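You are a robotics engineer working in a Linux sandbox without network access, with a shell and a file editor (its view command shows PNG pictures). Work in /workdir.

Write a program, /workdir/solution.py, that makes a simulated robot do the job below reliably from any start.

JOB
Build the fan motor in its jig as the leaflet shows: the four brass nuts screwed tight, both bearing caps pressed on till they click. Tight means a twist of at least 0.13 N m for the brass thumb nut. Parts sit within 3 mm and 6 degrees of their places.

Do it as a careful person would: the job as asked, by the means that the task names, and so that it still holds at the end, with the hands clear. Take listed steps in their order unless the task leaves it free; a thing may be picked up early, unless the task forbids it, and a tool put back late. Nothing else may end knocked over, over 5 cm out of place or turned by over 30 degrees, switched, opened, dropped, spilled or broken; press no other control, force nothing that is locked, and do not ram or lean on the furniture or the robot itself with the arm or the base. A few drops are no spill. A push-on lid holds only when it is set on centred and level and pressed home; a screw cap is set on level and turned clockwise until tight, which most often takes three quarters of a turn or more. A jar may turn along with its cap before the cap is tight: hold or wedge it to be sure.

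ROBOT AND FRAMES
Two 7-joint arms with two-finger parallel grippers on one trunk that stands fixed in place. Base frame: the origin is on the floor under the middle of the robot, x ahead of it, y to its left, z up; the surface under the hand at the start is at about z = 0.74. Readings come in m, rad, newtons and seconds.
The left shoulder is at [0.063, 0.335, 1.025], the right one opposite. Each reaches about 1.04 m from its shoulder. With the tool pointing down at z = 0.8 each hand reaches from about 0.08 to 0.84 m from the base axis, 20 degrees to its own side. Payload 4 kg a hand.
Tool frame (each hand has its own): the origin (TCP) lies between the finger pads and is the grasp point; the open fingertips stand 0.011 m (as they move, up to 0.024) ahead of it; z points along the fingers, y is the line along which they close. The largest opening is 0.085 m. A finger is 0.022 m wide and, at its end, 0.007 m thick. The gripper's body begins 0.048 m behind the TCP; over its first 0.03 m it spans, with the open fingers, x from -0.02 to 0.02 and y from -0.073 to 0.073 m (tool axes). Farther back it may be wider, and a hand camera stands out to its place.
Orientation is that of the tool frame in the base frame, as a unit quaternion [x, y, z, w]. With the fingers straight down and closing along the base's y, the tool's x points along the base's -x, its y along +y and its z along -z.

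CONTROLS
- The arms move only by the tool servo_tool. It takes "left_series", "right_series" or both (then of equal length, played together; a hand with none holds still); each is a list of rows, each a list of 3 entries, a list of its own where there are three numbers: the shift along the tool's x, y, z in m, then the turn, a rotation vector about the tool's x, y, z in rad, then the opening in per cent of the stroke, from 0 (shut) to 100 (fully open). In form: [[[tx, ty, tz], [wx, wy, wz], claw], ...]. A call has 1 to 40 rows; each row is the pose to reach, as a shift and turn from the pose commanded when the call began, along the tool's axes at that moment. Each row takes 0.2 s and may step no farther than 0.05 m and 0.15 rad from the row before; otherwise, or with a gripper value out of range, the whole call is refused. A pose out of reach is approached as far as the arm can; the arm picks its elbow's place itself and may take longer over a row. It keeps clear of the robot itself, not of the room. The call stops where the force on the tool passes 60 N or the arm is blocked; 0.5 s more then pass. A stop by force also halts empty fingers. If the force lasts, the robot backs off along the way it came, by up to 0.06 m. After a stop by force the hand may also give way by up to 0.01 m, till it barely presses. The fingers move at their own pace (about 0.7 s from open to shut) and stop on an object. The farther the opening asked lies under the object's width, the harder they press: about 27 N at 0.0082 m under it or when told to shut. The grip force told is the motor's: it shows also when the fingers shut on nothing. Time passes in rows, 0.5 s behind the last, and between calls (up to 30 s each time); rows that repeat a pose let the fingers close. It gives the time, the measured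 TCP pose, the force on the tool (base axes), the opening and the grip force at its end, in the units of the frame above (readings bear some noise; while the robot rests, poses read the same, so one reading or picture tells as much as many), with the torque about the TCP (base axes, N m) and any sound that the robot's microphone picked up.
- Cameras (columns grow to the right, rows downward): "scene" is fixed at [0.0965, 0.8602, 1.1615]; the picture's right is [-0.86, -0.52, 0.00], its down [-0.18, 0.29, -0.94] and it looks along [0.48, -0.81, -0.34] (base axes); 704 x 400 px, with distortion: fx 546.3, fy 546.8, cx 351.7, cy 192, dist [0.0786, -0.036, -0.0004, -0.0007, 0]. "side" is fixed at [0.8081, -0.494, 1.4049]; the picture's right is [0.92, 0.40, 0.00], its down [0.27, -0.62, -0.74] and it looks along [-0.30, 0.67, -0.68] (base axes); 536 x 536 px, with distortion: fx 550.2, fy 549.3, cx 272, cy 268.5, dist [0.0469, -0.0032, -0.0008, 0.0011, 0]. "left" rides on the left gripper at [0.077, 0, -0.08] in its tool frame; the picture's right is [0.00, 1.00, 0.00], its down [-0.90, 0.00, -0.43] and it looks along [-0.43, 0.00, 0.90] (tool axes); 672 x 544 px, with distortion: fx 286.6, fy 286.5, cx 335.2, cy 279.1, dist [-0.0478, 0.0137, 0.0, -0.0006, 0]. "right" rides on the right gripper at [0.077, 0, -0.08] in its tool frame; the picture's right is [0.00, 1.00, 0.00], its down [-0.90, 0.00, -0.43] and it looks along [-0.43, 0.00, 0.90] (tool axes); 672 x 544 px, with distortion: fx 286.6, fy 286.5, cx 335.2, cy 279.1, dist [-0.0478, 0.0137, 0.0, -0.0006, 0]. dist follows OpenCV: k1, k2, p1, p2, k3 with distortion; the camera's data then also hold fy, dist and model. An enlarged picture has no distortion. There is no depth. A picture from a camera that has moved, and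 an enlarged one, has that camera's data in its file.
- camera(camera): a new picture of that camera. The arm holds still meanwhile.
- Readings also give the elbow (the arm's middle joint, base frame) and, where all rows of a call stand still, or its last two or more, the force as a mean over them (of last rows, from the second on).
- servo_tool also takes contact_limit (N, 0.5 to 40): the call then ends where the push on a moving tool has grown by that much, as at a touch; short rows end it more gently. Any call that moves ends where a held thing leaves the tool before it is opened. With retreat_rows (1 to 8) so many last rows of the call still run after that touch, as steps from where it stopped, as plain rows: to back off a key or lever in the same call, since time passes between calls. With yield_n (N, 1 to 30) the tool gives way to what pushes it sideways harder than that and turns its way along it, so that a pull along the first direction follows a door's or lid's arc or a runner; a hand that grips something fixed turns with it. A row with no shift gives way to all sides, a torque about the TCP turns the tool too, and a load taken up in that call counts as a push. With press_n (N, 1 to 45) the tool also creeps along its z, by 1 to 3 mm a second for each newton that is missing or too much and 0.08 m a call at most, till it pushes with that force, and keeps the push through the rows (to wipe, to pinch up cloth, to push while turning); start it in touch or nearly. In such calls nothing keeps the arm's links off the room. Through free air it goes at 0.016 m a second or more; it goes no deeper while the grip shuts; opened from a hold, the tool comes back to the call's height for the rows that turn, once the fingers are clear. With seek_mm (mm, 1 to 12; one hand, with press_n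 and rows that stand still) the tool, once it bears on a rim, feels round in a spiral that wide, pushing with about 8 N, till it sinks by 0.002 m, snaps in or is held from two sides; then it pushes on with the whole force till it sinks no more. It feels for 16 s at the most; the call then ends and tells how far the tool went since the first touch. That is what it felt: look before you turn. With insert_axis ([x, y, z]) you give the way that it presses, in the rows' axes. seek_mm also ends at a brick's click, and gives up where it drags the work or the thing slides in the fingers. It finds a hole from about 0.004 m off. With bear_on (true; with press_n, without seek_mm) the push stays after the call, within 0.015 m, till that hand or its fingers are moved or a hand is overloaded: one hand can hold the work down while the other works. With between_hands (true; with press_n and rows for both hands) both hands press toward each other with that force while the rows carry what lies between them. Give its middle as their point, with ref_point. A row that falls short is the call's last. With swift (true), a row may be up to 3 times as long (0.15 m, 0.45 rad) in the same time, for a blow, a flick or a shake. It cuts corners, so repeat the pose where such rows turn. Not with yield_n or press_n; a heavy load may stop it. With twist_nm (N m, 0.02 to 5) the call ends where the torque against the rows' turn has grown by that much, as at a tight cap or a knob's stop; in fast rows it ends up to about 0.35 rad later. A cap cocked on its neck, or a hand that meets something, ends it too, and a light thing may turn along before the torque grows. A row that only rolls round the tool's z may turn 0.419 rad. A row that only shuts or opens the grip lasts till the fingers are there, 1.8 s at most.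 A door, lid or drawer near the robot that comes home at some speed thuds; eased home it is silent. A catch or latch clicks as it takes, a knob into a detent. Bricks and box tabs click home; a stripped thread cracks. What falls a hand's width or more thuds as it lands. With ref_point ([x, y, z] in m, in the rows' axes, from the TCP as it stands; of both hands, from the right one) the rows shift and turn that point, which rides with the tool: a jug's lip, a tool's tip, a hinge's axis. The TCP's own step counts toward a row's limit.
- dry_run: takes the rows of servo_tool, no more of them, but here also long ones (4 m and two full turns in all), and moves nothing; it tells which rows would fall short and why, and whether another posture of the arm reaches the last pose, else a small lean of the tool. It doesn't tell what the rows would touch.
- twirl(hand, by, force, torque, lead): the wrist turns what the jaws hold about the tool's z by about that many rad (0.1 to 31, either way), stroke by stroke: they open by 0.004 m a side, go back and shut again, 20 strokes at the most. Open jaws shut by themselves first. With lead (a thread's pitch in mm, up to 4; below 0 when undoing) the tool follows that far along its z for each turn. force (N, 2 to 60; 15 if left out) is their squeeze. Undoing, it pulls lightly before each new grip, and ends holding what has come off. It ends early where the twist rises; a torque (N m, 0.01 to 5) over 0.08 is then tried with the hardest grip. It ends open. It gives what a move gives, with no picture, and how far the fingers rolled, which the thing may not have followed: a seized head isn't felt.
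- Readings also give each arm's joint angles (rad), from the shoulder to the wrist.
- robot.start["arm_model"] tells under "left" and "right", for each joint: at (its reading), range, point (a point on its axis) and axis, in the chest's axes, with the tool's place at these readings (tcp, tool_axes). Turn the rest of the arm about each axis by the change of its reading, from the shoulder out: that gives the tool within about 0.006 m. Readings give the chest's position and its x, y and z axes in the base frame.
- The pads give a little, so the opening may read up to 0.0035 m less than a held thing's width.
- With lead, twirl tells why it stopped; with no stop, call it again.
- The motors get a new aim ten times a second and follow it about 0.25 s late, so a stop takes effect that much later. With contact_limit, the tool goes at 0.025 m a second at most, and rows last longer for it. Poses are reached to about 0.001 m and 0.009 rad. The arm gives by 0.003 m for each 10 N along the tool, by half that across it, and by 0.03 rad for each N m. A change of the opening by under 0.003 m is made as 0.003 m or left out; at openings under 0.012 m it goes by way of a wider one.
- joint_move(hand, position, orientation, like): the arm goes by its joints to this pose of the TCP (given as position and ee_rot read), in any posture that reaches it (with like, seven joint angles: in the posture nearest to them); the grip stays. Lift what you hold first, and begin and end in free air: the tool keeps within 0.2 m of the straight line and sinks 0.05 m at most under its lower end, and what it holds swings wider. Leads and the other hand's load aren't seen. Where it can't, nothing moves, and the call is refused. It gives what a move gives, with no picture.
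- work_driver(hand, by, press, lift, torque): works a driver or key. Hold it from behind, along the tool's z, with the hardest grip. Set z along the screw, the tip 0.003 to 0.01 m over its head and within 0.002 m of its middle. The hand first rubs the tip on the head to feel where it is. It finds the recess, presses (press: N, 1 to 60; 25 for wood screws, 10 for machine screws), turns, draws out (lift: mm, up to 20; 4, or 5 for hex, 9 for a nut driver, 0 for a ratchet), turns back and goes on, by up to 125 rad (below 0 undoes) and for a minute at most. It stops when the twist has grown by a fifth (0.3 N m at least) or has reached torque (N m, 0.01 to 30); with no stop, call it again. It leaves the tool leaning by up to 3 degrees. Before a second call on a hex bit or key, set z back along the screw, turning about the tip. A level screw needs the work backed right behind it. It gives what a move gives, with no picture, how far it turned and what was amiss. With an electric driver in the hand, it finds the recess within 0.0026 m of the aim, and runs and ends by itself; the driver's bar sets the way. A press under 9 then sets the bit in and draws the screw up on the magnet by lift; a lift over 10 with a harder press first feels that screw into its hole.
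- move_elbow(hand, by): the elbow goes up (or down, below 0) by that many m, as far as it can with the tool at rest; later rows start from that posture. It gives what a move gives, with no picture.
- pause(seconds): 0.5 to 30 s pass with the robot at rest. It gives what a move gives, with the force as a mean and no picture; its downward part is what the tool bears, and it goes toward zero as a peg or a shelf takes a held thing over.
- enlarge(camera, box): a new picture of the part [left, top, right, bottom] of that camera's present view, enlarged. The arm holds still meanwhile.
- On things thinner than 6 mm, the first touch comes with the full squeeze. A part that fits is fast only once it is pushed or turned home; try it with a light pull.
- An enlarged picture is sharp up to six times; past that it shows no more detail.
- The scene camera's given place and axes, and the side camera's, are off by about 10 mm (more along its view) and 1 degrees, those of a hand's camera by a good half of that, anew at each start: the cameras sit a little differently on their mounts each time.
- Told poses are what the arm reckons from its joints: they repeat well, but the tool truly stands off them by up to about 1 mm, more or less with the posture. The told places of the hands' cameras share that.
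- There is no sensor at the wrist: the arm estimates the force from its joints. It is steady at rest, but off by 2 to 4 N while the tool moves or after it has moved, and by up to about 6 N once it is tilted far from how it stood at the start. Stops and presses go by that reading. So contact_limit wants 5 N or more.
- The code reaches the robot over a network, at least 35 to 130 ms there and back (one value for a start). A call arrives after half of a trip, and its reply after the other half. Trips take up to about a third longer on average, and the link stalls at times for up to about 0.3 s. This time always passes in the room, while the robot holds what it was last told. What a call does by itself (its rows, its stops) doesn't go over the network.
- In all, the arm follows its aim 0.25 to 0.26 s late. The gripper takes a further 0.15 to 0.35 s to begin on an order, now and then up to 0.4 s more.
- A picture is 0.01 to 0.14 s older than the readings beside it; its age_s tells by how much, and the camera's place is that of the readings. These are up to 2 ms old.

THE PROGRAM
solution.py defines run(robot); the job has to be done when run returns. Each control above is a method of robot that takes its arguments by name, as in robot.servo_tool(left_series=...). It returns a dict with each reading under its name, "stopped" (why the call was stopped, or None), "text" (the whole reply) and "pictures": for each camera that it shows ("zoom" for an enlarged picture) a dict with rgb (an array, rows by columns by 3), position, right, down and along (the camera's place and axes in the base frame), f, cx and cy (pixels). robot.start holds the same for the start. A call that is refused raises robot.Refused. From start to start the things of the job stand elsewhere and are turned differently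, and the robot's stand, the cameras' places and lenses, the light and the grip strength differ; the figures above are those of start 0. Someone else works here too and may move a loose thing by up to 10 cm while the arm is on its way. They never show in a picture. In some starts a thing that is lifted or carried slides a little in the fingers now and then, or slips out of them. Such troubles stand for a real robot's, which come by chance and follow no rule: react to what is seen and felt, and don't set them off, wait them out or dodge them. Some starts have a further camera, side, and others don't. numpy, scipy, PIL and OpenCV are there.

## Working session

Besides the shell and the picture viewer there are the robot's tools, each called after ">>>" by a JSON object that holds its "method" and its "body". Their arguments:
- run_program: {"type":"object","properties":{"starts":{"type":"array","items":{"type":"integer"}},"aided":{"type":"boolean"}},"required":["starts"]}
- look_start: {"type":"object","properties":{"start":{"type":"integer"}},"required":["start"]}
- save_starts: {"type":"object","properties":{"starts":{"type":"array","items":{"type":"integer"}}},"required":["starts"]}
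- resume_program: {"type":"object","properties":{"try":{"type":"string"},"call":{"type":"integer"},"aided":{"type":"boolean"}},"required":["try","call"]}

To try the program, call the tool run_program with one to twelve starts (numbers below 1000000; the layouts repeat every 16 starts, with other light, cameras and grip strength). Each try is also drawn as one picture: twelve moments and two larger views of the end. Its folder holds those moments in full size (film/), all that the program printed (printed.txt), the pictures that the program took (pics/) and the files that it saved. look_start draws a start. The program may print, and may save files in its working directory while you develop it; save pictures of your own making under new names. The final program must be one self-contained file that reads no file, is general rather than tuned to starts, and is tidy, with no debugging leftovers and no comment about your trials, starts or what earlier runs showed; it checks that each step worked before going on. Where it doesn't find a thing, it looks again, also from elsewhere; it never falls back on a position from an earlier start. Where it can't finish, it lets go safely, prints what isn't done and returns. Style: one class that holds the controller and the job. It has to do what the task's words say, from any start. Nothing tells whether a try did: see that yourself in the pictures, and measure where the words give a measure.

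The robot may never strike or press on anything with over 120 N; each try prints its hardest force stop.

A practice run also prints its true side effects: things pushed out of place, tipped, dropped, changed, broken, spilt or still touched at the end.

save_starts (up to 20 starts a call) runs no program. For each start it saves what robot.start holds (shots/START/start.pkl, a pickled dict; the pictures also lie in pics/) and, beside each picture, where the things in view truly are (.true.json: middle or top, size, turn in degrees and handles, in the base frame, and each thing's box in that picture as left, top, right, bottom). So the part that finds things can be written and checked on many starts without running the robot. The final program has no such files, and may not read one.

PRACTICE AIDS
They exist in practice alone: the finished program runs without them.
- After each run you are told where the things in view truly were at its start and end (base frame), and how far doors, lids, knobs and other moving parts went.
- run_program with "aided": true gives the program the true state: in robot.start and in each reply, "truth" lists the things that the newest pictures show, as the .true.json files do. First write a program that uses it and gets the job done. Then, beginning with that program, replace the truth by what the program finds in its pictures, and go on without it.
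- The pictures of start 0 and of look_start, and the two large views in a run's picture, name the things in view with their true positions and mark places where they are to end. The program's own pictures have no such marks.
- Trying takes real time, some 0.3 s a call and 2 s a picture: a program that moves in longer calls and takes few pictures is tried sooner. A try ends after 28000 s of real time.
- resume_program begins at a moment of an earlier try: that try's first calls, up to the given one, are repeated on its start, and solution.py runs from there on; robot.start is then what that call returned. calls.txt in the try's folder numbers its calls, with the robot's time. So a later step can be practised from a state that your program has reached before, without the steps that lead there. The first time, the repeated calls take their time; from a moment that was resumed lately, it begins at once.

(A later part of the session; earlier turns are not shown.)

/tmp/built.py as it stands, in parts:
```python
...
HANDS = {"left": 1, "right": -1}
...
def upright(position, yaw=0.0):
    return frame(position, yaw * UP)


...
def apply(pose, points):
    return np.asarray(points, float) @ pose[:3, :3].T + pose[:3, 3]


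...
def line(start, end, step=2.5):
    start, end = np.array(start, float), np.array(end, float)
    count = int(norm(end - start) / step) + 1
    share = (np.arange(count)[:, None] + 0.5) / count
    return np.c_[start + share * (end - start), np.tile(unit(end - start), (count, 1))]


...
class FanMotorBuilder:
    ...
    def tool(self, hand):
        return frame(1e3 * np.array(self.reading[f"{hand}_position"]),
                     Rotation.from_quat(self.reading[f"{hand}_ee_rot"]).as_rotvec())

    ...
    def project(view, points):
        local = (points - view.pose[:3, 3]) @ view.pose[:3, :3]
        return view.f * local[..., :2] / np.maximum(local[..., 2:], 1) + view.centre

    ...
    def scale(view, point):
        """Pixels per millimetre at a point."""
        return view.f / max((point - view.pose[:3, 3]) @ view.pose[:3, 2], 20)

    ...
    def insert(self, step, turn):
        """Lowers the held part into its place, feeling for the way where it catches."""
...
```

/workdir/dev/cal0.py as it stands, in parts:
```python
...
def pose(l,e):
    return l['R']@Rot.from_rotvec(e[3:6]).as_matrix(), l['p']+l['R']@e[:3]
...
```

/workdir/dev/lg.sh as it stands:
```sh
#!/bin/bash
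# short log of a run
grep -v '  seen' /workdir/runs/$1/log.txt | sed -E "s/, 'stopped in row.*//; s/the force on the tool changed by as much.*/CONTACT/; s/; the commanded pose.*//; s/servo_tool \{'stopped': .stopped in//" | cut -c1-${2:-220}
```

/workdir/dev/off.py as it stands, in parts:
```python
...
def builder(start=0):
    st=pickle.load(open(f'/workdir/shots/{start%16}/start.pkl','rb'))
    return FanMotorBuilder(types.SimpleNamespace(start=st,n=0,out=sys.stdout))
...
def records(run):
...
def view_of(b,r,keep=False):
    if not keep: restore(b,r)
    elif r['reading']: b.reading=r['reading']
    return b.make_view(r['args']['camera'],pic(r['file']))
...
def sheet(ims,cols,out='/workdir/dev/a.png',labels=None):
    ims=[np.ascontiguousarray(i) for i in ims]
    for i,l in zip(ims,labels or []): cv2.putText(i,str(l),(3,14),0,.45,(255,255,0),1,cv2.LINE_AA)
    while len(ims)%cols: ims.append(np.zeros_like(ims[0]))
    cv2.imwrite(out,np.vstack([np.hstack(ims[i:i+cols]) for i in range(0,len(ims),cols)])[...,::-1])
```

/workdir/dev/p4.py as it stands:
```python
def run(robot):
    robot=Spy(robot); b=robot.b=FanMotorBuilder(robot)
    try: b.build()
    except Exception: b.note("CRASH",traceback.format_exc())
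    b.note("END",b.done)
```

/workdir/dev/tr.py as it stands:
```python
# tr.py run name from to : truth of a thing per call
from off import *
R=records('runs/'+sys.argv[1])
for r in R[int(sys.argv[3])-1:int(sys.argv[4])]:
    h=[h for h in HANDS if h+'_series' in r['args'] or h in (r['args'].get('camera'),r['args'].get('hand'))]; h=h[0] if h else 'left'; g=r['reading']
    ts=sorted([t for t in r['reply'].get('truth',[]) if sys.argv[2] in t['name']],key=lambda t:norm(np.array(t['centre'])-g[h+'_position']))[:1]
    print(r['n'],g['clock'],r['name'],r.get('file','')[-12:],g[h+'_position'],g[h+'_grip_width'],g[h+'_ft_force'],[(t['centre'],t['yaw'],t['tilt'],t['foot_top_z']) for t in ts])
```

>>> {"method": "run_program", "body": {"starts": [24,26,16,19,20,23], "aided": true}}

```text
start 24: the program ran to its end; ended at 1609 s after 695 calls; force stops 0; side effects: none; picture: runs/015_start24/film.png
truly, at the start (base frame, m): studded end bell middle [0.624, 0.043, 0.78], turned -116.0 degrees; front end bell middle [0.605, -0.181, 0.756], turned 105.0 degrees; sleeve bearing middle [0.378, 0.153, 0.748], turned 99.0 degrees; felt oil ring middle [0.5, 0.233, 0.744], turned 27.0 degrees; sleeve bearing middle [0.424, -0.071, 0.748], turned -98.0 degrees; felt oil ring middle [0.402, -0.147, 0.744], turned -69.0 degrees; wound stator middle [0.509, 0.154, 0.758], turned 11.0 degrees; motor rotor middle [0.61, -0.381, 0.799], turned -40.0 degrees; nylon spacer middle [0.403, 0.28, 0.745], turned 166.0 degrees; thrust ring middle [0.55, 0.251, 0.744], turned 100.0 degrees; oil slinger middle [0.447, 0.029, 0.744], turned -66.0 degrees; blue bearing cap middle [0.309, 0.073, 0.745], turned 128.0 degrees; black bearing cap middle [0.345, -0.116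, 0.745], turned 52.0 degrees; brass thumb nut middle [0.632, -0.268, 0.745], turned -121.0 degrees; brass thumb nut middle [0.42, -0.303, 0.745], turned -91.0 degrees; brass thumb nut middle [0.393, -0.018, 0.745], turned 84.0 degrees
truly, at the end (base frame, m): studded end bell middle [0.53, -0.07, 0.796], turned -92.0 degrees; front end bell middle [0.531, -0.07, 0.818], turned 178.0 degrees; sleeve bearing middle [0.531, -0.07, 0.768], turned 59.0 degrees; felt oil ring middle [0.5, 0.233, 0.744], turned 27.0 degrees; sleeve bearing middle [0.424, -0.071, 0.748], turned -98.0 degrees; felt oil ring middle [0.531, -0.07, 0.773], turned -106.0 degrees; wound stator middle [0.53, -0.07, 0.794], turned -2.0 degrees; motor rotor middle [0.531, -0.07, 0.807], turned -7.0 degrees; nylon spacer middle [0.53, -0.07, 0.809], turned 131.0 degrees; thrust ring middle [0.531, -0.07, 0.817], turned 64.0 degrees; oil slinger middle [0.447, 0.029, 0.744], turned -66.0 degrees; blue bearing cap middle [0.53, -0.07, 0.774], turned 130.0 degrees; black bearing cap middle [0.345, -0.116, 0.745], turned 52.0 degrees; brass thumb nut middle [0.502, -0.04, 0.831], turned -175.0 degrees; brass thumb nut middle [0.5, -0.098, 0.831], turned -78.0 degrees; brass thumb nut middle [0.56, -0.042, 0.831], turned 51.0 degrees
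Trying again: the right hand was stopped on its way.
Trying again: the nut did not come tight.
Trying again: the nut slipped out of the fingers.
Trying again: the nut is no longer where it was seen.
Trying again: no nut was found.
Trying again: the nut is no longer where it was seen.
Trying again: the nut is no longer where it was seen.
Stopped: the nut is no longer where it was seen. Not fitted: nut, bearing, felt ring, black cap, slinger

start 26: the program ran to its end; ended at 435 s after 252 calls; force stops 1, the hardest at 72 N; side effects: none; picture: runs/015_start26/film.png
truly, at the start (base frame, m): studded end bell middle [0.628, 0.123, 0.78], turned 99.0 degrees; front end bell middle [0.607, -0.173, 0.756], turned -63.0 degrees; sleeve bearing middle [0.405, -0.059, 0.748], turned -81.0 degrees; felt oil ring middle [0.364, 0.028, 0.744], turned -40.0 degrees; sleeve bearing middle [0.431, -0.103, 0.748], turned 53.0 degrees; felt oil ring middle [0.339, -0.202, 0.744], turned 118.0 degrees; wound stator middle [0.371, 0.216, 0.758], turned -91.0 degrees; motor rotor middle [0.612, -0.027, 0.799], turned -57.0 degrees; nylon spacer middle [0.521, 0.095, 0.745], turned -168.0 degrees; thrust ring middle [0.418, 0.043, 0.744], turned 117.0 degrees; oil slinger middle [0.503, 0.145, 0.744], turned 171.0 degrees; blue bearing cap middle [0.641, 0.261, 0.745], turned 155.0 degrees; black bearing cap middle [0.402, -0.201, 0.745], turned 111.0 degrees; brass thumb nut middle [0.331, -0.05, 0.745], turned -143.0 degrees; brass thumb nut middle [0.333, -0.114, 0.745], turned 132.0 degrees; brass thumb nut middle [0.353, -0.297, 0.745], turned 180.0 degrees
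truly, at the end (base frame, m): studded end bell middle [0.409, -0.081, 0.778], turned 152.0 degrees; front end bell middle [0.398, -0.102, 0.778], turned -29.0 degrees; sleeve bearing middle [0.38, -0.121, 0.748], turned -80.0 degrees; felt oil ring middle [0.364, 0.028, 0.744], turned -40.0 degrees; sleeve bearing middle [0.422, -0.057, 0.777], turned 152.0 degrees; felt oil ring middle [0.42, -0.061, 0.777], turned 152.0 degrees; wound stator middle [0.41, -0.08, 0.778], turned -29.0 degrees; motor rotor middle [0.403, -0.092, 0.777], turned -29.0 degrees; nylon spacer middle [0.402, -0.094, 0.776], turned 149.0 degrees; thrust ring middle [0.398, -0.102, 0.776], turned 152.0 degrees; oil slinger middle [0.503, 0.145, 0.744], turned 171.0 degrees; blue bearing cap middle [0.42, -0.062, 0.778], turned 152.0 degrees; black bearing cap middle [0.402, -0.201, 0.745], turned 111.0 degrees; brass thumb nut middle [0.427, 0.079, 0.745], turned 163.0 degrees; brass thumb nut middle [0.333, -0.114, 0.745], turned 132.0 degrees; brass thumb nut middle [0.353, -0.297, 0.745], turned 180.0 degrees
Trying again: the stator slipped out of the fingers.
Trying again: the right hand was stopped on its way.
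Trying again: the motor is not seen in its jig.
Stopped: the right hand was stopped on its way. Not fitted: nut, nut, nut, nut, bearing, felt ring, black cap, slinger

start 16: the program ran to its end; ended at 1186 s after 533 calls; force stops 0; side effects: none; picture: runs/015_start16/film.png
truly, at the start (base frame, m): studded end bell middle [0.603, 0.317, 0.78], turned 72.0 degrees; front end bell middle [0.664, -0.09, 0.756], turned 160.0 degrees; sleeve bearing middle [0.47, 0.419, 0.748], turned 164.0 degrees; felt oil ring middle [0.441, 0.346, 0.744], turned -23.0 degrees; sleeve bearing middle [0.408, 0.113, 0.748], turned 24.0 degrees; felt oil ring middle [0.451, 0.044, 0.744], turned 92.0 degrees; wound stator middle [0.573, 0.195, 0.758], turned -82.0 degrees; motor rotor middle [0.506, -0.168, 0.799], turned -69.0 degrees; nylon spacer middle [0.653, 0.015, 0.745], turned -45.0 degrees; thrust ring middle [0.502, 0.132, 0.744], turned 68.0 degrees; oil slinger middle [0.451, 0.225, 0.744], turned 56.0 degrees; blue bearing cap middle [0.655, 0.153, 0.745], turned 19.0 degrees; black bearing cap middle [0.38, 0.214, 0.745], turned -22.0 degrees; brass thumb nut middle [0.495, 0.083, 0.745], turned 37.0 degrees; brass thumb nut middle [0.637, -0.197, 0.745], turned -43.0 degrees; brass thumb nut middle [0.384, -0.124, 0.745], turned 160.0 degrees
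truly, at the end (base frame, m): studded end bell middle [0.58, 0.08, 0.796], turned 88.0 degrees; front end bell middle [0.58, 0.08, 0.818], turned 178.0 degrees; sleeve bearing middle [0.58, 0.08, 0.768], turned 147.0 degrees; felt oil ring middle [0.58, 0.08, 0.773], turned -24.0 degrees; sleeve bearing middle [0.58, 0.08, 0.834], turned 28.0 degrees; felt oil ring middle [0.58, 0.08, 0.839], turned 88.0 degrees; wound stator middle [0.58, 0.08, 0.794], turned -2.0 degrees; motor rotor middle [0.58, 0.08, 0.807], turned -47.0 degrees; nylon spacer middle [0.58, 0.08, 0.809], turned -25.0 degrees; thrust ring middle [0.58, 0.08, 0.817], turned 54.0 degrees; oil slinger middle [0.581, 0.08, 0.849], turned 33.0 degrees; blue bearing cap middle [0.58, 0.08, 0.774], turned -6.0 degrees; black bearing cap middle [0.58, 0.08, 0.84], turned -25.0 degrees; brass thumb nut middle [0.608, 0.05, 0.831], turned 12.0 degrees; brass thumb nut middle [0.55, 0.052, 0.831], turned -46.0 degrees; brass thumb nut middle [0.61, 0.108, 0.831], turned 135.0 degrees
Trying again: the nut is no longer where it was seen.
The fan motor is built.

start 19: the program ran to its end; ended at 1185 s after 516 calls; force stops 0; side effects: none; picture: runs/015_start19/film.png
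truly, at the start (base frame, m): studded end bell middle [0.734, 0.184, 0.78], turned 13.0 degrees; front end bell middle [0.715, -0.231, 0.756], turned 21.0 degrees; sleeve bearing middle [0.696, 0.281, 0.748], turned -141.0 degrees; felt oil ring middle [0.781, -0.002, 0.744], turned -108.0 degrees; sleeve bearing middle [0.632, 0.305, 0.748], turned 40.0 degrees; felt oil ring middle [0.488, -0.213, 0.744], turned -29.0 degrees; wound stator middle [0.605, 0.192, 0.758], turned 125.0 degrees; motor rotor middle [0.617, -0.267, 0.799], turned 161.0 degrees; nylon spacer middle [0.662, -0.055, 0.745], turned -107.0 degrees; thrust ring middle [0.457, 0.037, 0.744], turned 83.0 degrees; oil slinger middle [0.739, 0.388, 0.744], turned 154.0 degrees; blue bearing cap middle [0.591, 0.087, 0.745], turned 102.0 degrees; black bearing cap middle [0.568, -0.072, 0.745], turned 110.0 degrees; brass thumb nut middle [0.857, -0.222, 0.745], turned 31.0 degrees; brass thumb nut middle [0.556, -0.128, 0.745], turned -54.0 degrees; brass thumb nut middle [0.776, -0.06, 0.745], turned -87.0 degrees
truly, at the end (base frame, m): studded end bell middle [0.68, 0.03, 0.796], turned -2.0 degrees; front end bell middle [0.681, 0.03, 0.818], turned -2.0 degrees; sleeve bearing middle [0.681, 0.03, 0.834], turned -165.0 degrees; felt oil ring middle [0.681, 0.03, 0.839], turned -101.0 degrees; sleeve bearing middle [0.68, 0.03, 0.768], turned 28.0 degrees; felt oil ring middle [0.68, 0.03, 0.773], turned 24.0 degrees; wound stator middle [0.681, 0.03, 0.794], turned 178.0 degrees; motor rotor middle [0.681, 0.03, 0.807], turned -179.0 degrees; nylon spacer middle [0.68, 0.031, 0.809], turned -29.0 degrees; thrust ring middle [0.68, 0.031, 0.817], turned 91.0 degrees; oil slinger middle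 [0.68, 0.03, 0.849], turned 141.0 degrees; blue bearing cap middle [0.68, 0.03, 0.774], turned 124.0 degrees; black bearing cap middle [0.681, 0.03, 0.84], turned 114.0 degrees; brass thumb nut middle [0.708, 0.0, 0.831], turned -33.0 degrees; brass thumb nut middle [0.71, 0.058, 0.831], turned -23.0 degrees; brass thumb nut middle [0.652, 0.06, 0.831], turned -152.0 degrees
The fan motor is built.

start 20: the program ran to its end; ended at 1038 s after 553 calls; force stops 0; side effects: none; picture: runs/015_start20/film.png
truly, at the start (base frame, m): studded end bell middle [0.699, 0.011, 0.78], turned 15.0 degrees; front end bell middle [0.64, -0.396, 0.756], turned 11.0 degrees; sleeve bearing middle [0.535, -0.13, 0.748], turned 113.0 degrees; felt oil ring middle [0.53, 0.005, 0.744], turned 51.0 degrees; sleeve bearing middle [0.704, 0.126, 0.748], turned 143.0 degrees; felt oil ring middle [0.666, -0.203, 0.744], turned 38.0 degrees; wound stator middle [0.481, 0.104, 0.758], turned -94.0 degrees; motor rotor middle [0.6, -0.16, 0.799], turned -93.0 degrees; nylon spacer middle [0.485, -0.103, 0.745], turned 144.0 degrees; thrust ring middle [0.619, 0.015, 0.744], turned -134.0 degrees; oil slinger middle [0.601, -0.059, 0.744], turned -75.0 degrees; blue bearing cap middle [0.719, 0.192, 0.745], turned 79.0 degrees; black bearing cap middle [0.733, -0.215, 0.745], turned 29.0 degrees; brass thumb nut middle [0.721, -0.416, 0.745], turned -122.0 degrees; brass thumb nut middle [0.756, -0.144, 0.745], turned 0.0 degrees; brass thumb nut middle [0.772, -0.075, 0.745], turned -110.0 degrees
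truly, at the end (base frame, m): studded end bell middle [0.68, -0.12, 0.796], turned 1.0 degrees; front end bell middle [0.64, -0.396, 0.756], turned 11.0 degrees; sleeve bearing middle [0.68, -0.12, 0.768], turned 103.0 degrees; felt oil ring middle [0.656, -0.13, 0.772], turned -67.0 degrees; sleeve bearing middle [0.704, 0.126, 0.748], turned 143.0 degrees; felt oil ring middle [0.68, -0.12, 0.773], turned -48.0 degrees; wound stator middle [0.509, 0.025, 0.758], turned 180.0 degrees; motor rotor middle [0.6, -0.16, 0.799], turned -93.0 degrees; nylon spacer middle [0.485, -0.103, 0.745], turned 144.0 degrees; thrust ring middle [0.619, 0.015, 0.744], turned -134.0 degrees; oil slinger middle [0.601, -0.059, 0.744], turned -75.0 degrees; blue bearing cap middle [0.68, -0.12, 0.774], turned 19.0 degrees; black bearing cap middle [0.733, -0.215, 0.745], turned 29.0 degrees; brass thumb nut middle [0.721, -0.416, 0.745], turned -122.0 degrees; brass thumb nut middle [0.756, -0.144, 0.745], turned 0.0 degrees; brass thumb nut middle [0.772, -0.075, 0.745], turned -110.0 degrees
Trying again: the felt ring does not sit right in the fingers.
Trying again: the felt ring is no longer where it was seen.
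Trying again: the stator does not go down into its place.
Trying again: the stator does not go down into its place.
Trying again: the stator does not go down into its place.
Trying again: the stator does not go down into its place.
Stopped: the stator does not go down into its place. Not fitted: stator, rotor, spacer, thrust ring, front bell, nut, nut, nut, nut, bearing, felt ring, black cap, slinger

start 23: the program ran to its end; ended at 1511 s after 641 calls; force stops 0; side effects: mo nut3 on the floor; picture: runs/015_start23/film.png
truly, at the start (base frame, m): studded end bell middle [0.744, 0.099, 0.78], turned -103.0 degrees; front end bell middle [0.749, -0.363, 0.756], turned -156.0 degrees; sleeve bearing middle [0.76, -0.02, 0.748], turned 105.0 degrees; felt oil ring middle [0.674, -0.028, 0.744], turned -132.0 degrees; sleeve bearing middle [0.584, -0.151, 0.748], turned -28.0 degrees; felt oil ring middle [0.924, -0.354, 0.744], turned 160.0 degrees; wound stator middle [0.533, 0.025, 0.758], turned -159.0 degrees; motor rotor middle [0.509, -0.371, 0.799], turned -141.0 degrees; nylon spacer middle [0.817, 0.198, 0.745], turned -57.0 degrees; thrust ring middle [0.615, 0.059, 0.744], turned 26.0 degrees; oil slinger middle [0.674, 0.032, 0.744], turned 91.0 degrees; blue bearing cap middle [0.509, 0.191, 0.745], turned 65.0 degrees; black bearing cap middle [0.544, -0.224, 0.745], turned 93.0 degrees; brass thumb nut middle [0.607, -0.191, 0.745], turned 46.0 degrees; brass thumb nut middle [0.583, -0.104, 0.745], turned 143.0 degrees; brass thumb nut middle [0.715, -0.203, 0.745], turned 178.0 degrees
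truly, at the end (base frame, m): studded end bell middle [0.68, -0.12, 0.796], turned -92.0 degrees; front end bell middle [0.68, -0.12, 0.818], turned 178.0 degrees; sleeve bearing middle [0.76, -0.02, 0.748], turned 105.0 degrees; felt oil ring middle [0.68, -0.12, 0.773], turned 148.0 degrees; sleeve bearing middle [0.68, -0.12, 0.768], turned -36.0 degrees; felt oil ring middle [0.924, -0.354, 0.744], turned 160.0 degrees; wound stator middle [0.681, -0.12, 0.794], turned 178.0 degrees; motor rotor middle [0.681, -0.12, 0.807], turned -120.0 degrees; nylon spacer middle [0.681, -0.12, 0.809], turned -59.0 degrees; thrust ring middle [0.681, -0.12, 0.817], turned 13.0 degrees; oil slinger middle [0.674, 0.032, 0.744], turned 91.0 degrees; blue bearing cap middle [0.68, -0.12, 0.774], turned 14.0 degrees; black bearing cap middle [0.544, -0.224, 0.745], turned 93.0 degrees; brass thumb nut middle [0.652, -0.09, 0.831], turned -15.0 degrees; brass thumb nut middle [0.71, -0.092, 0.831], turned 123.0 degrees; brass thumb nut middle [0.65, -0.148, 0.831], turned -89.0 degrees
Trying again: the right hand was stopped on its way.
Trying again: the nut did not come tight.
Trying again: no nut was found.
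Trying again: the nut is no longer where it was seen.
Trying again: the nut is no longer where it was seen.
Trying again: the nut is no longer where it was seen.
Stopped: the nut is no longer where it was seen. Not fitted: nut, bearing, felt ring, black cap, slinger
```

```bash
cd /workdir; dev/lg.sh 015_start26 230 | grep -n -A60 'PICK stator' | grep -v STOCK | cut -d- -f2- | head -24; echo ...;  dev/lg.sh 015_start26 230 | grep -v STOCK | grep -A45 'PICK front' | cut -c1-200
```

```text
51:204#109 PICK stator left 0 1.67 [371.76, 215.71, 740.58] 50.0
209#112   locate stator [0.1, -1.03, -0.41] -1.15 0.97
215#115   gripped stator 76.0 40.2
216#117   gauge stator [-0.63, -0.79, -12.9] [2.22, 5.26, 3.93] 0.88
   >#118  row 6 (left hand): the held thing left the tool
218#118 TROUBLE the stator slipped out of the fingers
58:230#131 PICK stator left 0 1.69 [402.67, 163.73, 740.47] 50.0
245#134   locate stator [0.16, -0.79, -0.13] -0.94 0.98
251#137   gripped stator 76.0 40.9
252#139   gauge stator [0.59, -0.87, -0.37] [-0.23, -3.7, 1.29] 0.93
255#141   gauge stator [0.59, -0.86, -0.38] [0.1, -3.54, 1.41] 0.95
255#141   locate studded bell [0.12, 0.46, 0.41] -0.85 0.88
   >#144  row 24 (left hand): CONTACT
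264#144   touch [0.68, -0.02, 0.37] [-0.1, 1.8, -3.4]
267#147   locate stator [0.89, -0.18, 0.2] 0.88 0.76
267#147   inspect stator [0.89, -0.18, 0.2] 0.0 0.76 [19.280000686645508, 0.7599999904632568, 0.8500000238418579]
267#147 PICK rotor left 0 0.0 [612.25, -27.88, 740.04] 23.36
271#150   locate rotor [-0.21, 0.15, 0.14] 0.0 0.81
276#153   gripped rotor 8.1 40.8
277#155   gauge rotor [-0.08, -0.42, 0.08] [5.01, -1.94, -0.0] 0.76
282#158   gauge rotor [-0.07, -0.41, 0.08] [4.82, -2.03, -0.01] 0.8
282#158   locate stator [0.67, 0.57, 0.24] 2.64 0.79
290#161   touch [0.19, -0.54, -0.33] [-0.4, 1.2, 4.4]
293#164   locate stator [-0.66, -0.68, 0.33] -0.25 0.67
...
347#197 PICK front bell right 0 1.14 [605.93, -174.62, 740.19] 31.54
   >#200 move_elbow {'right hand out of reach, approached as far as the arm can': 'row 1'}
354#202   locate front bell [0.07, 0.77, 0.26] -0.35 0.9
360#205   gripped front bell 76.0 40.5
361#207   gauge front bell [0.3, 0.24, 0.12] [-3.37, -3.29, 4.81] 0.9
364#209   gauge front bell [0.29, 0.23, 0.1] [-3.98, -2.62, 4.94] 0.87
364#209   locate stator [0.01, 0.31, 0.24] -0.1 0.7
364#209   locate shaft [-0.0, 0.16, -0.0] 0.0 0.84
   >#212  row 13 (right hand): CONTACT
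371#212   touch [-0.01, -0.08, 22.37] [-0.3, -1.0, 3.4]
379#214   felt round (0, 0) True
   >#215  row 9 (right hand): CONTACT
381#215   touch [-0.04, 0.09, 0.47] [-0.3, -0.5, 2.8]
384#218   locate front bell [0.1, -0.24, 0.18] -0.42 0.83
384#218   inspect front bell [0.1, -0.24, 0.18] 0.0 0.83 [93.04000091552734, 0.05999999865889549, 1.0199999809265137]
384#218 PICK nut right 0 0.0 [330.95, -50.91, 740.13] 24.49
   >#220  row 5 (right hand): the held thing left the tool
387#220 TROUBLE the right hand was stopped on its way
399#233 PICK nut right 0 0.0 [331.11, -51.12, 740.14] 24.43
410#236   locate nut [-0.9, 0.11, -0.02] 0.0 0.58
414#239   gripped nut 17.5 40.9
415#241   gauge nut [0.38, 0.07, 0.02] [-0.84, 0.05, -0.0] 0.44
419#243   gauge nut [0.38, 0.05, 0.01] [-0.71, 0.11, 0.0] 0.52
419#243   locate front bell [-3.45, -3.59, -0.01] -64.58 0.17
422#246   gauge nut [0.4, 0.06, 0.0] [-0.63, -0.17, -0.0] 0.5
422#246   locate front bell [-0.24, 3.81, 0.06] -17.28 0.08
422#246 TROUBLE the motor is not seen in its jig
422#246 SET DOWN nut [421.7, 39.31, 740.18] 0.01
   >#247  row 9 (right hand): the force on the tool passed its limit at 72 N (the readings are from after the stop)
425#247 GAVE UP Traceback (most recent call last):
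  File "solution.py", line 1267, in build
    self.fit(STEPS[self.done])
    ~~~~~~~~^^^^^^^^^^^^^^^^^^
  File "solution.py", line 1236, in fit
    self.insert(step, turn)
    ~~~~~~~~~~~^^^^^^^^^^^^
  File "solution.py", line 1086, in insert
    seat = self.line_up(step, turn)
  File "solution.py", line 1068, in line_up
    raise RuntimeError("the motor is not seen in its jig")
RuntimeError: the motor is not seen in its jig

During handling of the above exception, another exception occurred:

Traceback (most recent call last):
  File "solution.py", line 1275, in build
```

```bash
cd /workdir && python3 dev/tr.py 015_start26 front 215 222; python3 dev/tr.py 015_start26 stator 114 120; python3 - <<'E'
import sys; sys.path.insert(0,'dev')
from off import *
R=records('runs/015_start26')
for n in (219,220): print(n,np.array([[*r[0],*r[1],r[2]] for r in R[n-1]['args']['right_series']])[:6]*[1e3,1e3,1e3,1,1,1,1])
E
```

```text
215 381.2 servo_tool  [0.5295, -0.0197, 0.8209] 0.076 [-0.3, -0.5, 2.8] [([0.53, -0.019, 0.819], -90.0, 0, [0.802, 0.835])]
216 382.4 servo_tool  [0.5295, -0.0197, 0.8209] 0.0824 [0.0, -0.4, 2.3] [([0.53, -0.019, 0.818], -90.0, 0, [0.802, 0.835])]
217 383.8 servo_tool  [0.5299, -0.0197, 0.8373] 0.0824 [1.1, -0.7, 1.6] [([0.53, -0.019, 0.818], -90.0, 0, [0.802, 0.835])]
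218 383.8 enlarge 252_zoom.png [0.5299, -0.0197, 0.8373] 0.0824 [1.1, -0.7, 1.6] [([0.53, -0.019, 0.818], -90.0, 0, [0.802, 0.835])]
219 385.4 servo_tool  [0.5294, -0.0199, 0.8558] 0.032 [0.8, -0.2, 1.6] [([0.53, -0.019, 0.819], -90.0, 0, [0.802, 0.835])]
220 386.9 servo_tool  [0.3951, -0.0396, 0.8088] 0.0241 [-2.2, -0.1, 1.3] [([0.429, -0.028, 0.784], -64.0, 116, [0.735, 0.832])]
221 388.1 servo_tool  [0.3948, -0.0395, 0.8088] 0.03 [-2.2, 0.0, 0.8] [([0.429, -0.028, 0.783], -63.0, 116, [0.735, 0.832])]
222 389.6 servo_tool  [0.3951, -0.0397, 0.8249] 0.03 [0.0, -0.9, 0.1] [([0.429, -0.028, 0.784], -63.0, 116, [0.735, 0.833])]
114 212.7 servo_tool  [0.3721, 0.2146, 0.7644] 0.0832 [-0.6, -1.2, 1.1] [([0.371, 0.216, 0.758], -91.0, 0, [0.74, 0.776])]
115 214.6 servo_tool  [0.3721, 0.2149, 0.7648] 0.076 [-0.7, -2.3, 1.7] [([0.372, 0.215, 0.758], -90.0, 0, [0.74, 0.776])]
116 215.9 servo_tool  [0.3727, 0.2145, 0.7776] 0.076 [0.7, -0.6, 6.6] [([0.371, 0.215, 0.758], -90.0, 0, [0.74, 0.776])]
117 215.9 enlarge 141_zoom.png [0.3727, 0.2145, 0.7776] 0.076 [0.7, -0.6, 6.6] [([0.371, 0.215, 0.758], -90.0, 0, [0.74, 0.776])]
118 218.0 servo_tool  [0.4287, 0.1042, 0.8326] 0.0543 [0.4, -0.5, 0.4] [([0.402, 0.164, 0.758], -90.0, 0, [0.74, 0.776])]
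119 219.4 servo_tool  [0.4286, 0.104, 0.8326] 0.0608 [-0.2, 0.2, 0.4] [([0.402, 0.164, 0.758], -90.0, 0, [0.74, 0.776])]
120 220.8 servo_tool  [0.4284, 0.1041, 0.8484] 0.0608 [-0.1, 0.2, 0.9] [([0.402, 0.164, 0.758], -90.0, 0, [0.74, 0.776])]
219 [[ -0.02  -0.04  -8.37   0.     0.     0.    30.  ]
 [ -0.04  -0.07 -16.74   0.     0.     0.    30.  ]
 [ -0.04  -0.08 -19.25   0.     0.     0.    30.  ]]
220 [[ -15.99    2.55   -7.91   -0.     -0.     -0.06   30.  ]
 [ -50.89    8.26   -8.03   -0.     -0.     -0.2    30.  ]
 [ -80.02   13.13   11.29   -0.     -0.     -0.32   30.  ]
 [-106.79   17.66   38.48   -0.     -0.     -0.43   30.  ]
 [-140.76   23.28   49.52   -0.     -0.     -0.56   30.  ]
 [-175.65   29.03   57.05   -0.     -0.     -0.7    30.  ]]
```

```bash
cd /workdir && cat > dev/lg.sh <<'E'
#!/bin/bash
# short log of a run
grep -v -e '  seen' -e STOCK -e '^  File' -e '^    [a-z~^]' /workdir/runs/$1/log.txt | sed -E "s/, 'stopped in row.*//; s/the force on the tool changed by as much.*/CONTACT/; s/; the commanded pose.*//; s/servo_tool \{'stopped': .stopped in//; s/the twist at the wrist rose to the torque asked for/TORQUE/; s/(\.[0-9][0-9])[0-9]{5,}/\1/g" | grep -v 'CONTACT$' | cut -c1-${2:-200}
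E
dev/lg.sh 015_start24 | grep -A200 'PICK front' | grep -v -e 'locate shaft' | tail -n +10 | head -120
```

```text
375#205   locate front bell [0.38, 0.46, 0.12] -3.63 0.81
375#205   inspect front bell [0.38, 0.46, 0.12] 0.0 0.81 [108.41, 0.07, 0.94]
375#205 PICK nut right 0 0.0 [394.45, -19.02, 739.88] 25.24
   >#207  row 1 (right hand): the held thing left the tool
377#207 TROUBLE the right hand was stopped on its way
390#221 PICK nut right 0 0.0 [394.33, -18.8, 739.87] 25.33
402#224   locate nut [-1.65, 0.11, -0.02] 0.0 0.56
406#227   gripped nut 17.5 24.9
407#229   gauge nut [0.48, 0.37, 0.12] [0.35, 0.44, -0.0] 0.38
410#231   gauge nut [0.51, 0.41, 0.07] [0.23, 0.01, -0.0] 0.42
410#231   locate front bell [-0.21, 0.4, 0.2] -5.92 0.72
415#234   touch [-0.33, 0.3, 4.69] [0.5, -0.7, 1.4]
417#236   screw 0.0 -0.25 [0.3, 0.85, -0.43, 1.27, 0.36, 1.1, -0.25]
   >#270 twirl {'fingers rolled': 3.002, 'strokes': 2}
   >#272 twirl {'fingers rolled': 3.002, 'strokes': 2}
   >#274 twirl {'fingers rolled': 3.002, 'strokes': 2}
   >#276 twirl {'stopped': 'TORQUE', 'fingers rolled': 0.873, 'strokes': 2}
   >#278 twirl {'fingers rolled': 3.002, 'strokes': 2}
   >#280 twirl {'stopped': 'TORQUE', 'fingers rolled': 0.384, 'strokes': 2}
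616#283   locate front bell [-0.33, 0.63, 0.14] -35.72 0.71
616#283   locate nut [-0.7, 0.1, -0.16] 0.0 0.63
616#283   inspect nut [-0.7, 0.1, -0.16] 0.01 0.63 [46.58, 0.73, 0.75]
616#283 PICK nut right 0 0.0 [419.42, -303.67, 739.88] 18.93
621#286   locate nut [-0.07, 0.59, -0.13] 0.0 0.53
625#289   gripped nut 17.5 24.8
626#291   gauge nut [-0.68, 0.33, 0.11] [-0.24, 0.6, 0.0] 0.49
630#293   gauge nut [-0.74, 0.69, -0.08] [0.18, -0.32, 0.0] 0.54
630#293   locate front bell [0.35, -0.19, 0.22] 0.54 0.8
634#296   touch [-0.66, 0.42, 4.34] [-1.3, -0.3, 1.7]
637#298   screw 0.0 -0.08 [0.39, 0.65, -0.15, 1.6, 0.11, 0.9, -0.08]
   >#332 twirl {'fingers rolled': 3.002, 'strokes': 3}
   >#334 twirl {'fingers rolled': 3.002, 'strokes': 2}
   >#336 twirl {'fingers rolled': 3.002, 'strokes': 3}
   >#338 twirl {'fingers rolled': 3.002, 'strokes': 3}
   >#340 twirl {'fingers rolled': 3.002, 'strokes': 2}
   >#342 twirl {'stopped': 'TORQUE', 'fingers rolled': 0.035, 'strokes': 2}
   >#344 twirl {'stopped': 'TORQUE', 'fingers rolled': 0.035, 'strokes': 2}
864#347   locate front bell [-0.17, -0.11, 0.13] -3.81 0.76
864#347   locate nut [-0.69, 0.12, -0.28] 0.0 0.6
864#347   inspect nut [-0.69, 0.12, -0.28] 0.0 0.6 [46.24, 0.73, 0.75]
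864#347 PICK nut left 0 0.0 [333.15, -247.68, 739.89] 46.71
874#351   locate nut [-0.37, 1.43, 0.04] 0.0 0.56
878#354   gripped nut 17.5 24.5
880#356   gauge nut [-0.09, 0.17, 0.13] [-1.41, 0.63, 0.0] 0.49
883#358   gauge nut [-1.68, 0.28, -2.02] [-0.12, 0.1, -0.0] 0.59
883#358   locate front bell [0.02, 0.2, 0.28] -0.13 0.8
888#361   touch [-0.03, 0.21, 7.39] [0.9, 0.0, 1.8]
890#363   screw 0.0 0.21 [0.51, 0.84, -0.37, 1.26, 0.3, 1.09, -0.21]
   >#397 twirl {'fingers rolled': 3.002, 'strokes': 2}
   >#399 twirl {'fingers rolled': 3.002, 'strokes': 2}
   >#401 twirl {'fingers rolled': 3.002, 'strokes': 2}
   >#403 twirl {'fingers rolled': 3.002, 'strokes': 2}
   >#405 twirl {'fingers rolled': 3.002, 'strokes': 2}
   >#407 twirl {'fingers rolled': 3.002, 'strokes': 2}
   >#409 twirl {'fingers rolled': 3.002, 'strokes': 2}
1090#411 TROUBLE the nut did not come tight
1147#464 PICK nut right 0 0.13 [632.51, -270.11, 739.89] 36.71
1159#467   locate nut [-1.27, 1.73, -0.1] 0.0 0.58
1163#470   gripped nut 17.1 24.6
   >#471  row 3 (right hand): the held thing left the tool
1164#471 TROUBLE the nut slipped out of the fingers
1200#504 PICK nut right 0 0.13 [631.21, -268.36, 739.87] 29.69
1213#507   locate nut [-0.41, 1.07, -0.18] 0.0 0.52
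1217#510   gripped nut 17.1 25.0
1218#512   gauge nut [-0.08, 0.33, 0.01] [0.02, 0.15, 0.0] 0.43
1222#514   gauge nut [-1.63, 0.35, -2.02] [0.12, 0.14, 0.0] 0.47
1222#514   locate front bell [0.38, 0.13, 0.28] 8.46 0.8
1227#517   touch [-0.03, -0.33, 7.86] [-0.8, -0.6, 0.7]
1233#519   felt round (0, 0) False
1234#520   touch [-0.44, 0.41, 7.76] [-1.1, 0.1, -0.4]
1240#522   felt round (0, 0) False
1241#523   touch [0.09, 1.14, 7.75] [0.7, -0.4, -0.1]
1243#526   gauge nut [-0.12, 0.51, -0.01] [0.47, 0.19, -0.0] 0.52
1243#526   locate front bell [0.04, 0.15, 0.35] 0.09 0.82
1248#529   touch [0.31, 0.68, 9.86] [-0.9, -0.5, 1.2]
1255#531   felt round (0, 0) True
1256#532   touch [-1.09, 0.21, 4.76] [-3.9, 0.6, 0.9]
1260#534   screw 0.0 -0.16 [0.43, 0.72, -0.26, 1.48, 0.21, 0.97, -0.16]
   >#568 twirl {'stopped': 'TORQUE', 'fingers rolled': 2.793, 'strokes': 3}
   >#570 twirl {'fingers rolled': 3.002, 'strokes': 2}
   >#572 twirl {'fingers rolled': 3.002, 'strokes': 3}
   >#574 twirl {'stopped': 'TORQUE', 'fingers rolled': 0.035, 'strokes': 2}
1446#577   locate front bell [-0.39, -0.53, 0.58] -8.3 0.75
1446#577   locate nut [-0.84, -0.1, -0.33] 0.0 0.64
1446#577   inspect nut [-0.84, -0.1, -0.33] 0.0 0.64 [46.0, 0.72, 0.77]
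1446#577 PICK nut left 0.28 8.54 [701.66, 101.19, 739.88] 0.7
1456#581   locate nut [-0.8, -5.01, -0.03] 0.0 0.27
1458#583   locate nut [-0.12, -4.8, -0.01] 0.0 0.34
1458#583 TROUBLE the nut is no longer where it was seen
1518#636 TROUBLE no nut was found
1528#646 PICK nut left 0 34.44 [595.1, -89.02, 739.95] -4.02
   >#649 move_elbow {'left hand out of reach, approached as far as the arm can': 'row 1'}
1543#651   locate nut [-7.91, -7.19, -0.0] 0.0 0.28
1546#654   locate nut [-8.09, 1.65, 0.0] 0.0 0.31
1546#654 TROUBLE the nut is no longer where it was seen
1558#667 PICK nut right 0.65 121.42 [788.54, -193.11, 739.93] -12.87
1571#670   locate nut [6.57, 6.33, -0.0] 0.0 0.11
1573#672   locate nut [1.64, -7.2, 0.0] 0.0 0.09
1573#672 TROUBLE the nut is no longer where it was seen
1586#685 PICK nut left 0.28 9.13 [702.6, 101.52, 739.84] 0.4
   >#688 move_elbow {'left hand out of reach, approached as far as the arm can': 'row 1'}
1601#690   locate nut [-2.03, 1.78, 0.03] 0.0 0.22
1603#692   locate nut [-0.38, 1.43, -0.0] 0.0 0.3
1603#692 TROUBLE the nut is no longer where it was seen
1603#692 GAVE UP Traceback (most recent call last):
RuntimeError: the nut is no longer where it was seen

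1609#695 END 12
```

```bash
cd /workdir && cat > dev/nut.py <<'E'
# nut.py run : nut truth (yaw, foot z, tilt) after each stroke / twirl
from off import *
for run in sys.argv[1:]:
  R=records('runs/'+run); line=[]; print(run)
  for r in R:
    if 'screw_nut' not in r['stack']:
        if line: print('  ',' '.join(line)); line=[]
        continue
    h=[h for h in HANDS if h+'_series' in r['args'] or h in (r['args'].get('camera'),r['args'].get('hand'))][0]; g=r['reading']
    if not (r['name']=='twirl' or ('roll' in r['stack'] and g[h+'_grip_width']<0.02)): continue
    ts=sorted([t for t in r['reply'].get('truth',[]) if 'nut' in t['name'] and norm(np.array(t['centre'])[:2]-g[h+'_position'][:2])<0.015],key=lambda t:0)
    s=f"{ts[0]['yaw']:.0f}/{ts[0]['foot_top_z'][0]*1e3-826:.0f}"+(f"t{ts[0]['tilt']}" if ts[0]['tilt'] else '') if ts else '?'
    if r['name']=='twirl': s=f"[T{r['args']['torque']} {r['reply'].get('fingers rolled'):.1f}{'!' if r['reply']['stopped'] else ''} {s}]"
    else: s+=f"({g[h+'_torque'][2]:.2f})"
    if not line: line.append(f"#{r['n']} F{g[h+'_grasp_force']}")
    line.append(s)
E
python3 dev/nut.py 015_start24 015_start23 015_start16 015_start19
```

```text
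015_start24
   #239 F8.9 157/4(0.29) -125/4(0.13) -53/3(0.31) 32/2(0.07) 109/2(0.13) -173/1(-0.04) -83/0(0.11) 77/0(0.15) [T0.2 3.0 54/0] [T0.2 3.0 53/0] [T0.2 3.0 52/0] [T0.18 0.9! 52/0] [T0.18 3.0 51/0] [T0.16 0.4! 51/0]
   #301 F8.9 26/5t1(0.04) 115/4(0.14) -155/3(0.23) -65/2(0.13) 25/2(0.13) 115/1(0.19) -155/1(0.17) -48/0(0.03) [T0.2 3.0 -73/0] [T0.2 3.0 -74/0] [T0.2 3.0 -76/0] [T0.18 3.0 -77/0] [T0.18 3.0 -78/0] [T0.16 0.0! -78/0] [T0.16 0.0! -78/0]
   #366 F1.3 ?(-0.04) ?(-0.10) ?(0.08) ?(0.05) ?(0.04) ?(0.01) ?(0.02) ?(-0.01) [T0.2 3.0 ?] [T0.2 3.0 ?] [T0.2 3.0 ?] [T0.18 3.0 ?] [T0.18 3.0 ?] [T0.16 3.0 ?] [T0.16 3.0 ?]
   #537 F11.4 -74/4(0.24) 6/4(0.33) 95/3(0.25) -175/2(0.28) -85/2(-0.01) 5/1(0.27) 95/0(0.14) -145/0(0.01) [T0.2 2.8! -171/0] [T0.2 3.0 -172/0] [T0.2 3.0 -174/0] [T0.18 0.0! -175/0]
015_start23
   #239 F12.2 -137/4(-0.04) -58/3(0.15) 14/3(0.13) 103/2(0.08) -167/2(0.15) -77/1(0.01) 13/0(0.16) 146/0(0.02) [T0.2 3.0 126/0] [T0.2 3.0 124/0] [T0.2 3.0 123/0] [T0.18 0.0! 123/0] [T0.18 0.0! 123/0]
   #300 F1.8 ?(-0.01) ?(0.02) ?(0.11) ?(-0.01) ?(0.15) ?(0.03) ?(0.06) ?(0.15) [T0.2 3.0 ?] [T0.2 3.0 ?] [T0.2 3.0 ?] [T0.18 3.0 ?] [T0.18 3.0 ?] [T0.16 3.0 ?] [T0.16 3.0 ?]
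   #417 F11.5 14/4(0.07) 103/4(0.06) -167/3(0.21) -78/2(0.12) 12/2(0.06) 87/1(0.06) 164/0(0.14) -65/0(0.09) [T0.2 3.0 -86/0] [T0.2 3.0 -87/0] [T0.2 3.0 -88/0] [T0.18 3.0 -89/0] [T0.18 0.0! -89/0] [T0.16 0.0! -89/0]
   #483 F11.9 78/4(0.01) 165/3(0.02) -122/3(0.17) -43/2(-0.04) 45/2(0.02) 133/1(0.26) -154/0(0.11) 4/0(0.09) [T0.2 3.0 -13/0] [T0.2 3.0 -14/0] [T0.2 3.0 -15/0] [T0.18 0.4! -15/0] [T0.18 0.4! -15/0]
015_start16
   #225 F17.6 -123/4(-0.04) -50/3(0.00) 27/3(0.13) 100/2(-0.09) 177/2(-0.12) -110/1(0.04) -35/0(0.07) 146/0(-0.01) [T0.2 0.0! 139/0] [T0.2 0.0! 135/0]
   #282 F17.9 53/4(0.02) 131/4(-0.07) -155/3(0.00) -78/2(-0.02) -5/2(-0.14) 72/1(-0.07) 145/0(0.05) -32/0(-0.01) [T0.2 0.0! -44/0] [T0.2 0.0! -45/0]
   #341 F20.1 ?(0.11) ?(-0.14) ?(0.17) ?(-0.20) ?(-0.04) ?(0.06) ?(-0.19) ?(-0.14) [T0.2 0.0! ?] [T0.2 0.0! ?]
   #419 F18.2 121/4(-0.21) -165/3(-0.06) -88/3(-0.12) -14/2(0.05) 62/2(-0.07) 136/1(-0.16) -149/0(-0.05) 27/0(-0.13) [T0.2 0.6! 12/0] [T0.2 0.0! 12/0]
015_start19
   #230 F12.6 82/4(0.15) 156/4(0.04) -127/3(0.02) -53/2(0.24) 24/2(0.00) 99/1(0.08) 174/0(0.14) 4/0(0.07) [T0.2 0.4! -17/0] [T0.2 0.2! -24/0]
   #289 F13.3 ?(-0.09) ?(-0.17) ?(0.04) ?(-0.05) ?(-0.17) ?(-0.01) ?(0.03) ?(-0.07) [T0.2 0.7! ?] [T0.2 0.0! ?]
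   #345 F13.5 -48/4(-0.13) 27/3(-0.02) 101/3(-0.07) 178/2(-0.15) -108/2(-0.15) -31/1(-0.04) 43/0(-0.07) -128/0(-0.24) [T0.2 0.3! -149/0] [T0.2 0.4! -152/0]
   #402 F13.4 66/4(-0.12) 143/3(-0.27) -135/3(-0.08) -66/2(-0.06) 14/2(-0.11) 84/1(-0.14) 163/0(-0.06) -10/0(-0.06) [T0.2 0.0! -29/0] [T0.2 0.2! -33/0]
```

```bash
cd /workdir && dev/lg.sh 015_start23 | grep -A200 'PICK front' | grep -v -e 'locate shaft' -e twirl -e 'locate front' -e inspect| tail -n +8 | head -50; for s in 16 19 20 23; do grep -m1 gripped runs/015_start$s/log.txt; done
```

```text
350#199   touch [-0.42, 0.49, 22.05] [-2.2, 1.3, 0.2]
358#201   felt round (0, 0) True
360#202   touch [-0.32, 0.59, -0.05] [-1.2, 1.1, -0.6]
363#205 PICK nut right 0 0.0 [582.87, -104.14, 741.01] 10.02
   >#206  row 3 (right hand): the held thing left the tool
   >#207  row 1 (right hand): the held thing left the tool
366#207 TROUBLE the right hand was stopped on its way
380#221 PICK nut right 0 0.0 [583.58, -103.96, 741.01] 10.02
391#224   locate nut [0.57, -1.06, -0.12] 0.0 0.54
395#227   gripped nut 17.6 25.7
396#229   gauge nut [-0.59, -0.28, 0.07] [-0.08, 0.28, 0.0] 0.49
399#231   gauge nut [-0.6, -0.26, 0.06] [-0.21, 0.02, 0.0] 0.47
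404#234   touch [-0.55, 0.21, 4.7] [-0.1, 0.2, 0.5]
406#236   screw 0.0 -0.02 [0.33, 1.14, -0.07, 0.55, 0.07, 1.46, -0.02]
610#281   locate nut [-0.55, -0.54, -0.14] -0.0 0.55
610#281 PICK nut right 0 0.0 [659.77, -359.72, 741.01] 8.78
614#284   locate nut [-0.51, -0.41, -0.21] 0.0 0.61
618#287   gripped nut 17.6 26.2
619#289   gauge nut [0.99, -0.31, -0.05] [-0.72, -0.47, -0.0] 0.48
623#292   gauge nut [-0.59, -0.19, -2.04] [0.24, -0.04, -0.0] 0.5
627#295   touch [-0.34, 0.13, 7.2] [0.1, 0.0, -0.8]
630#297   screw 0.0 -0.15 [0.16, 0.92, -0.32, 1.07, 0.27, 1.19, -0.15]
   >#302 servo_tool {'heard': 'thud, thud, thud, thud'}
835#345 TROUBLE the nut did not come tight
890#398 PICK nut right 0 1.01 [715.2, -203.13, 741.02] 4.51
903#401   locate nut [0.34, -0.27, 0.04] 0.0 0.59
907#404   gripped nut 17.6 26.6
908#406   gauge nut [-0.19, -0.25, 0.03] [-0.05, 0.24, -0.0] 0.48
914#409   gauge nut [-1.84, -0.27, -2.04] [0.01, -0.13, 0.0] 0.49
918#412   touch [0.24, -0.03, 6.96] [-1.3, -0.2, -0.5]
921#414   screw 0.0 -0.07 [0.23, 0.9, -0.15, 1.07, 0.13, 1.18, -0.07]
1116#461   locate nut [-0.36, -0.53, -0.28] -0.0 0.53
1116#461 PICK nut right 0 1.2 [607.28, -191.84, 741.01] 2.94
1119#464   locate nut [1.2, 0.38, -0.05] 0.0 0.61
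1123#467   gripped nut 17.6 25.3
1124#469   gauge nut [-0.17, -0.31, -0.07] [-0.66, -0.65, -0.0] 0.48
1128#472   gauge nut [-0.19, -0.22, -0.11] [0.04, -0.33, 0.0] 0.47
1133#475   touch [0.17, -0.11, 8.89] [-0.9, -0.2, 1.3]
1140#477   felt round (0, 0) True
1142#478   touch [-0.39, -0.57, 4.59] [-0.2, -0.2, 0.2]
1145#480   screw 0.0 -0.04 [0.35, 0.96, -0.09, 0.95, 0.08, 1.24, -0.04]
1340#525   locate nut [-0.64, -0.71, -0.2] 0.0 0.54
1340#525 TROUBLE no nut was found
1367#549 PICK nut right 0 34.07 [684.46, -192.12, 741.09] -3.64
1382#552   locate nut [-3.15, 5.04, -0.0] 0.0 0.14
1384#554   locate nut [2.78, -6.6, 0.0] 0.0 0.05
1384#554 TROUBLE the nut is no longer where it was seen
1408#577 PICK nut right 0 35.28 [685.34, -191.73, 741.09] -4.03
1423#580   locate nut [-8.02, 4.8, -0.0] 0.0 0.07
1425#582   locate nut [2.62, -5.66, 0.0] 0.0 0.03
118#55   gripped studded bell 75.9 37.1
133#65   gripped studded bell 76.0 34.8
120#55   gripped studded bell 76.0 32.2
116#55   gripped studded bell 76.0 26.3
```

```bash
cd /workdir && cat > dev/t14.py <<'E'
from off import *
ims=[];lab=[]
for run,ns in (('015_start23',(284,289,292,281)),('015_start24',(351,356,358,347))):
    R=records('runs/'+run); b=builder(int(run.split('start')[1])); b.note=lambda *a:None
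    for n in ns:
        r=R[n-1]; v=view_of(b,r); 
        if b.held: pose=v.tool@b.held.grip
        else:
            ts=sorted([t for t in r['reply'].get('truth',[]) if 'nut' in t['name']],key=lambda t:norm(1e3*np.array(t['centre'])-v.tool[:3,3]))
            pose=upright(np.r_[v.tool[:2,3],1e3*ts[0]['centre'][2]-5 if n in(281,347) else 740])
        c=b.project(v,apply(pose,(0,0,5))); h=int(16*b.scale(v,pose[:3,3]))
        ims.append(cv2.resize(cv2.getRectSubPix(v.rgb.astype('u1'),(2*h,2*h),tuple(map(float,c))),(330,330),interpolation=cv2.INTER_CUBIC)); lab.append(f'{n} {h/16:.1f}')
sheet(ims,4,labels=lab)
E
python3 dev/t14.py
```

```text
(no output)
```

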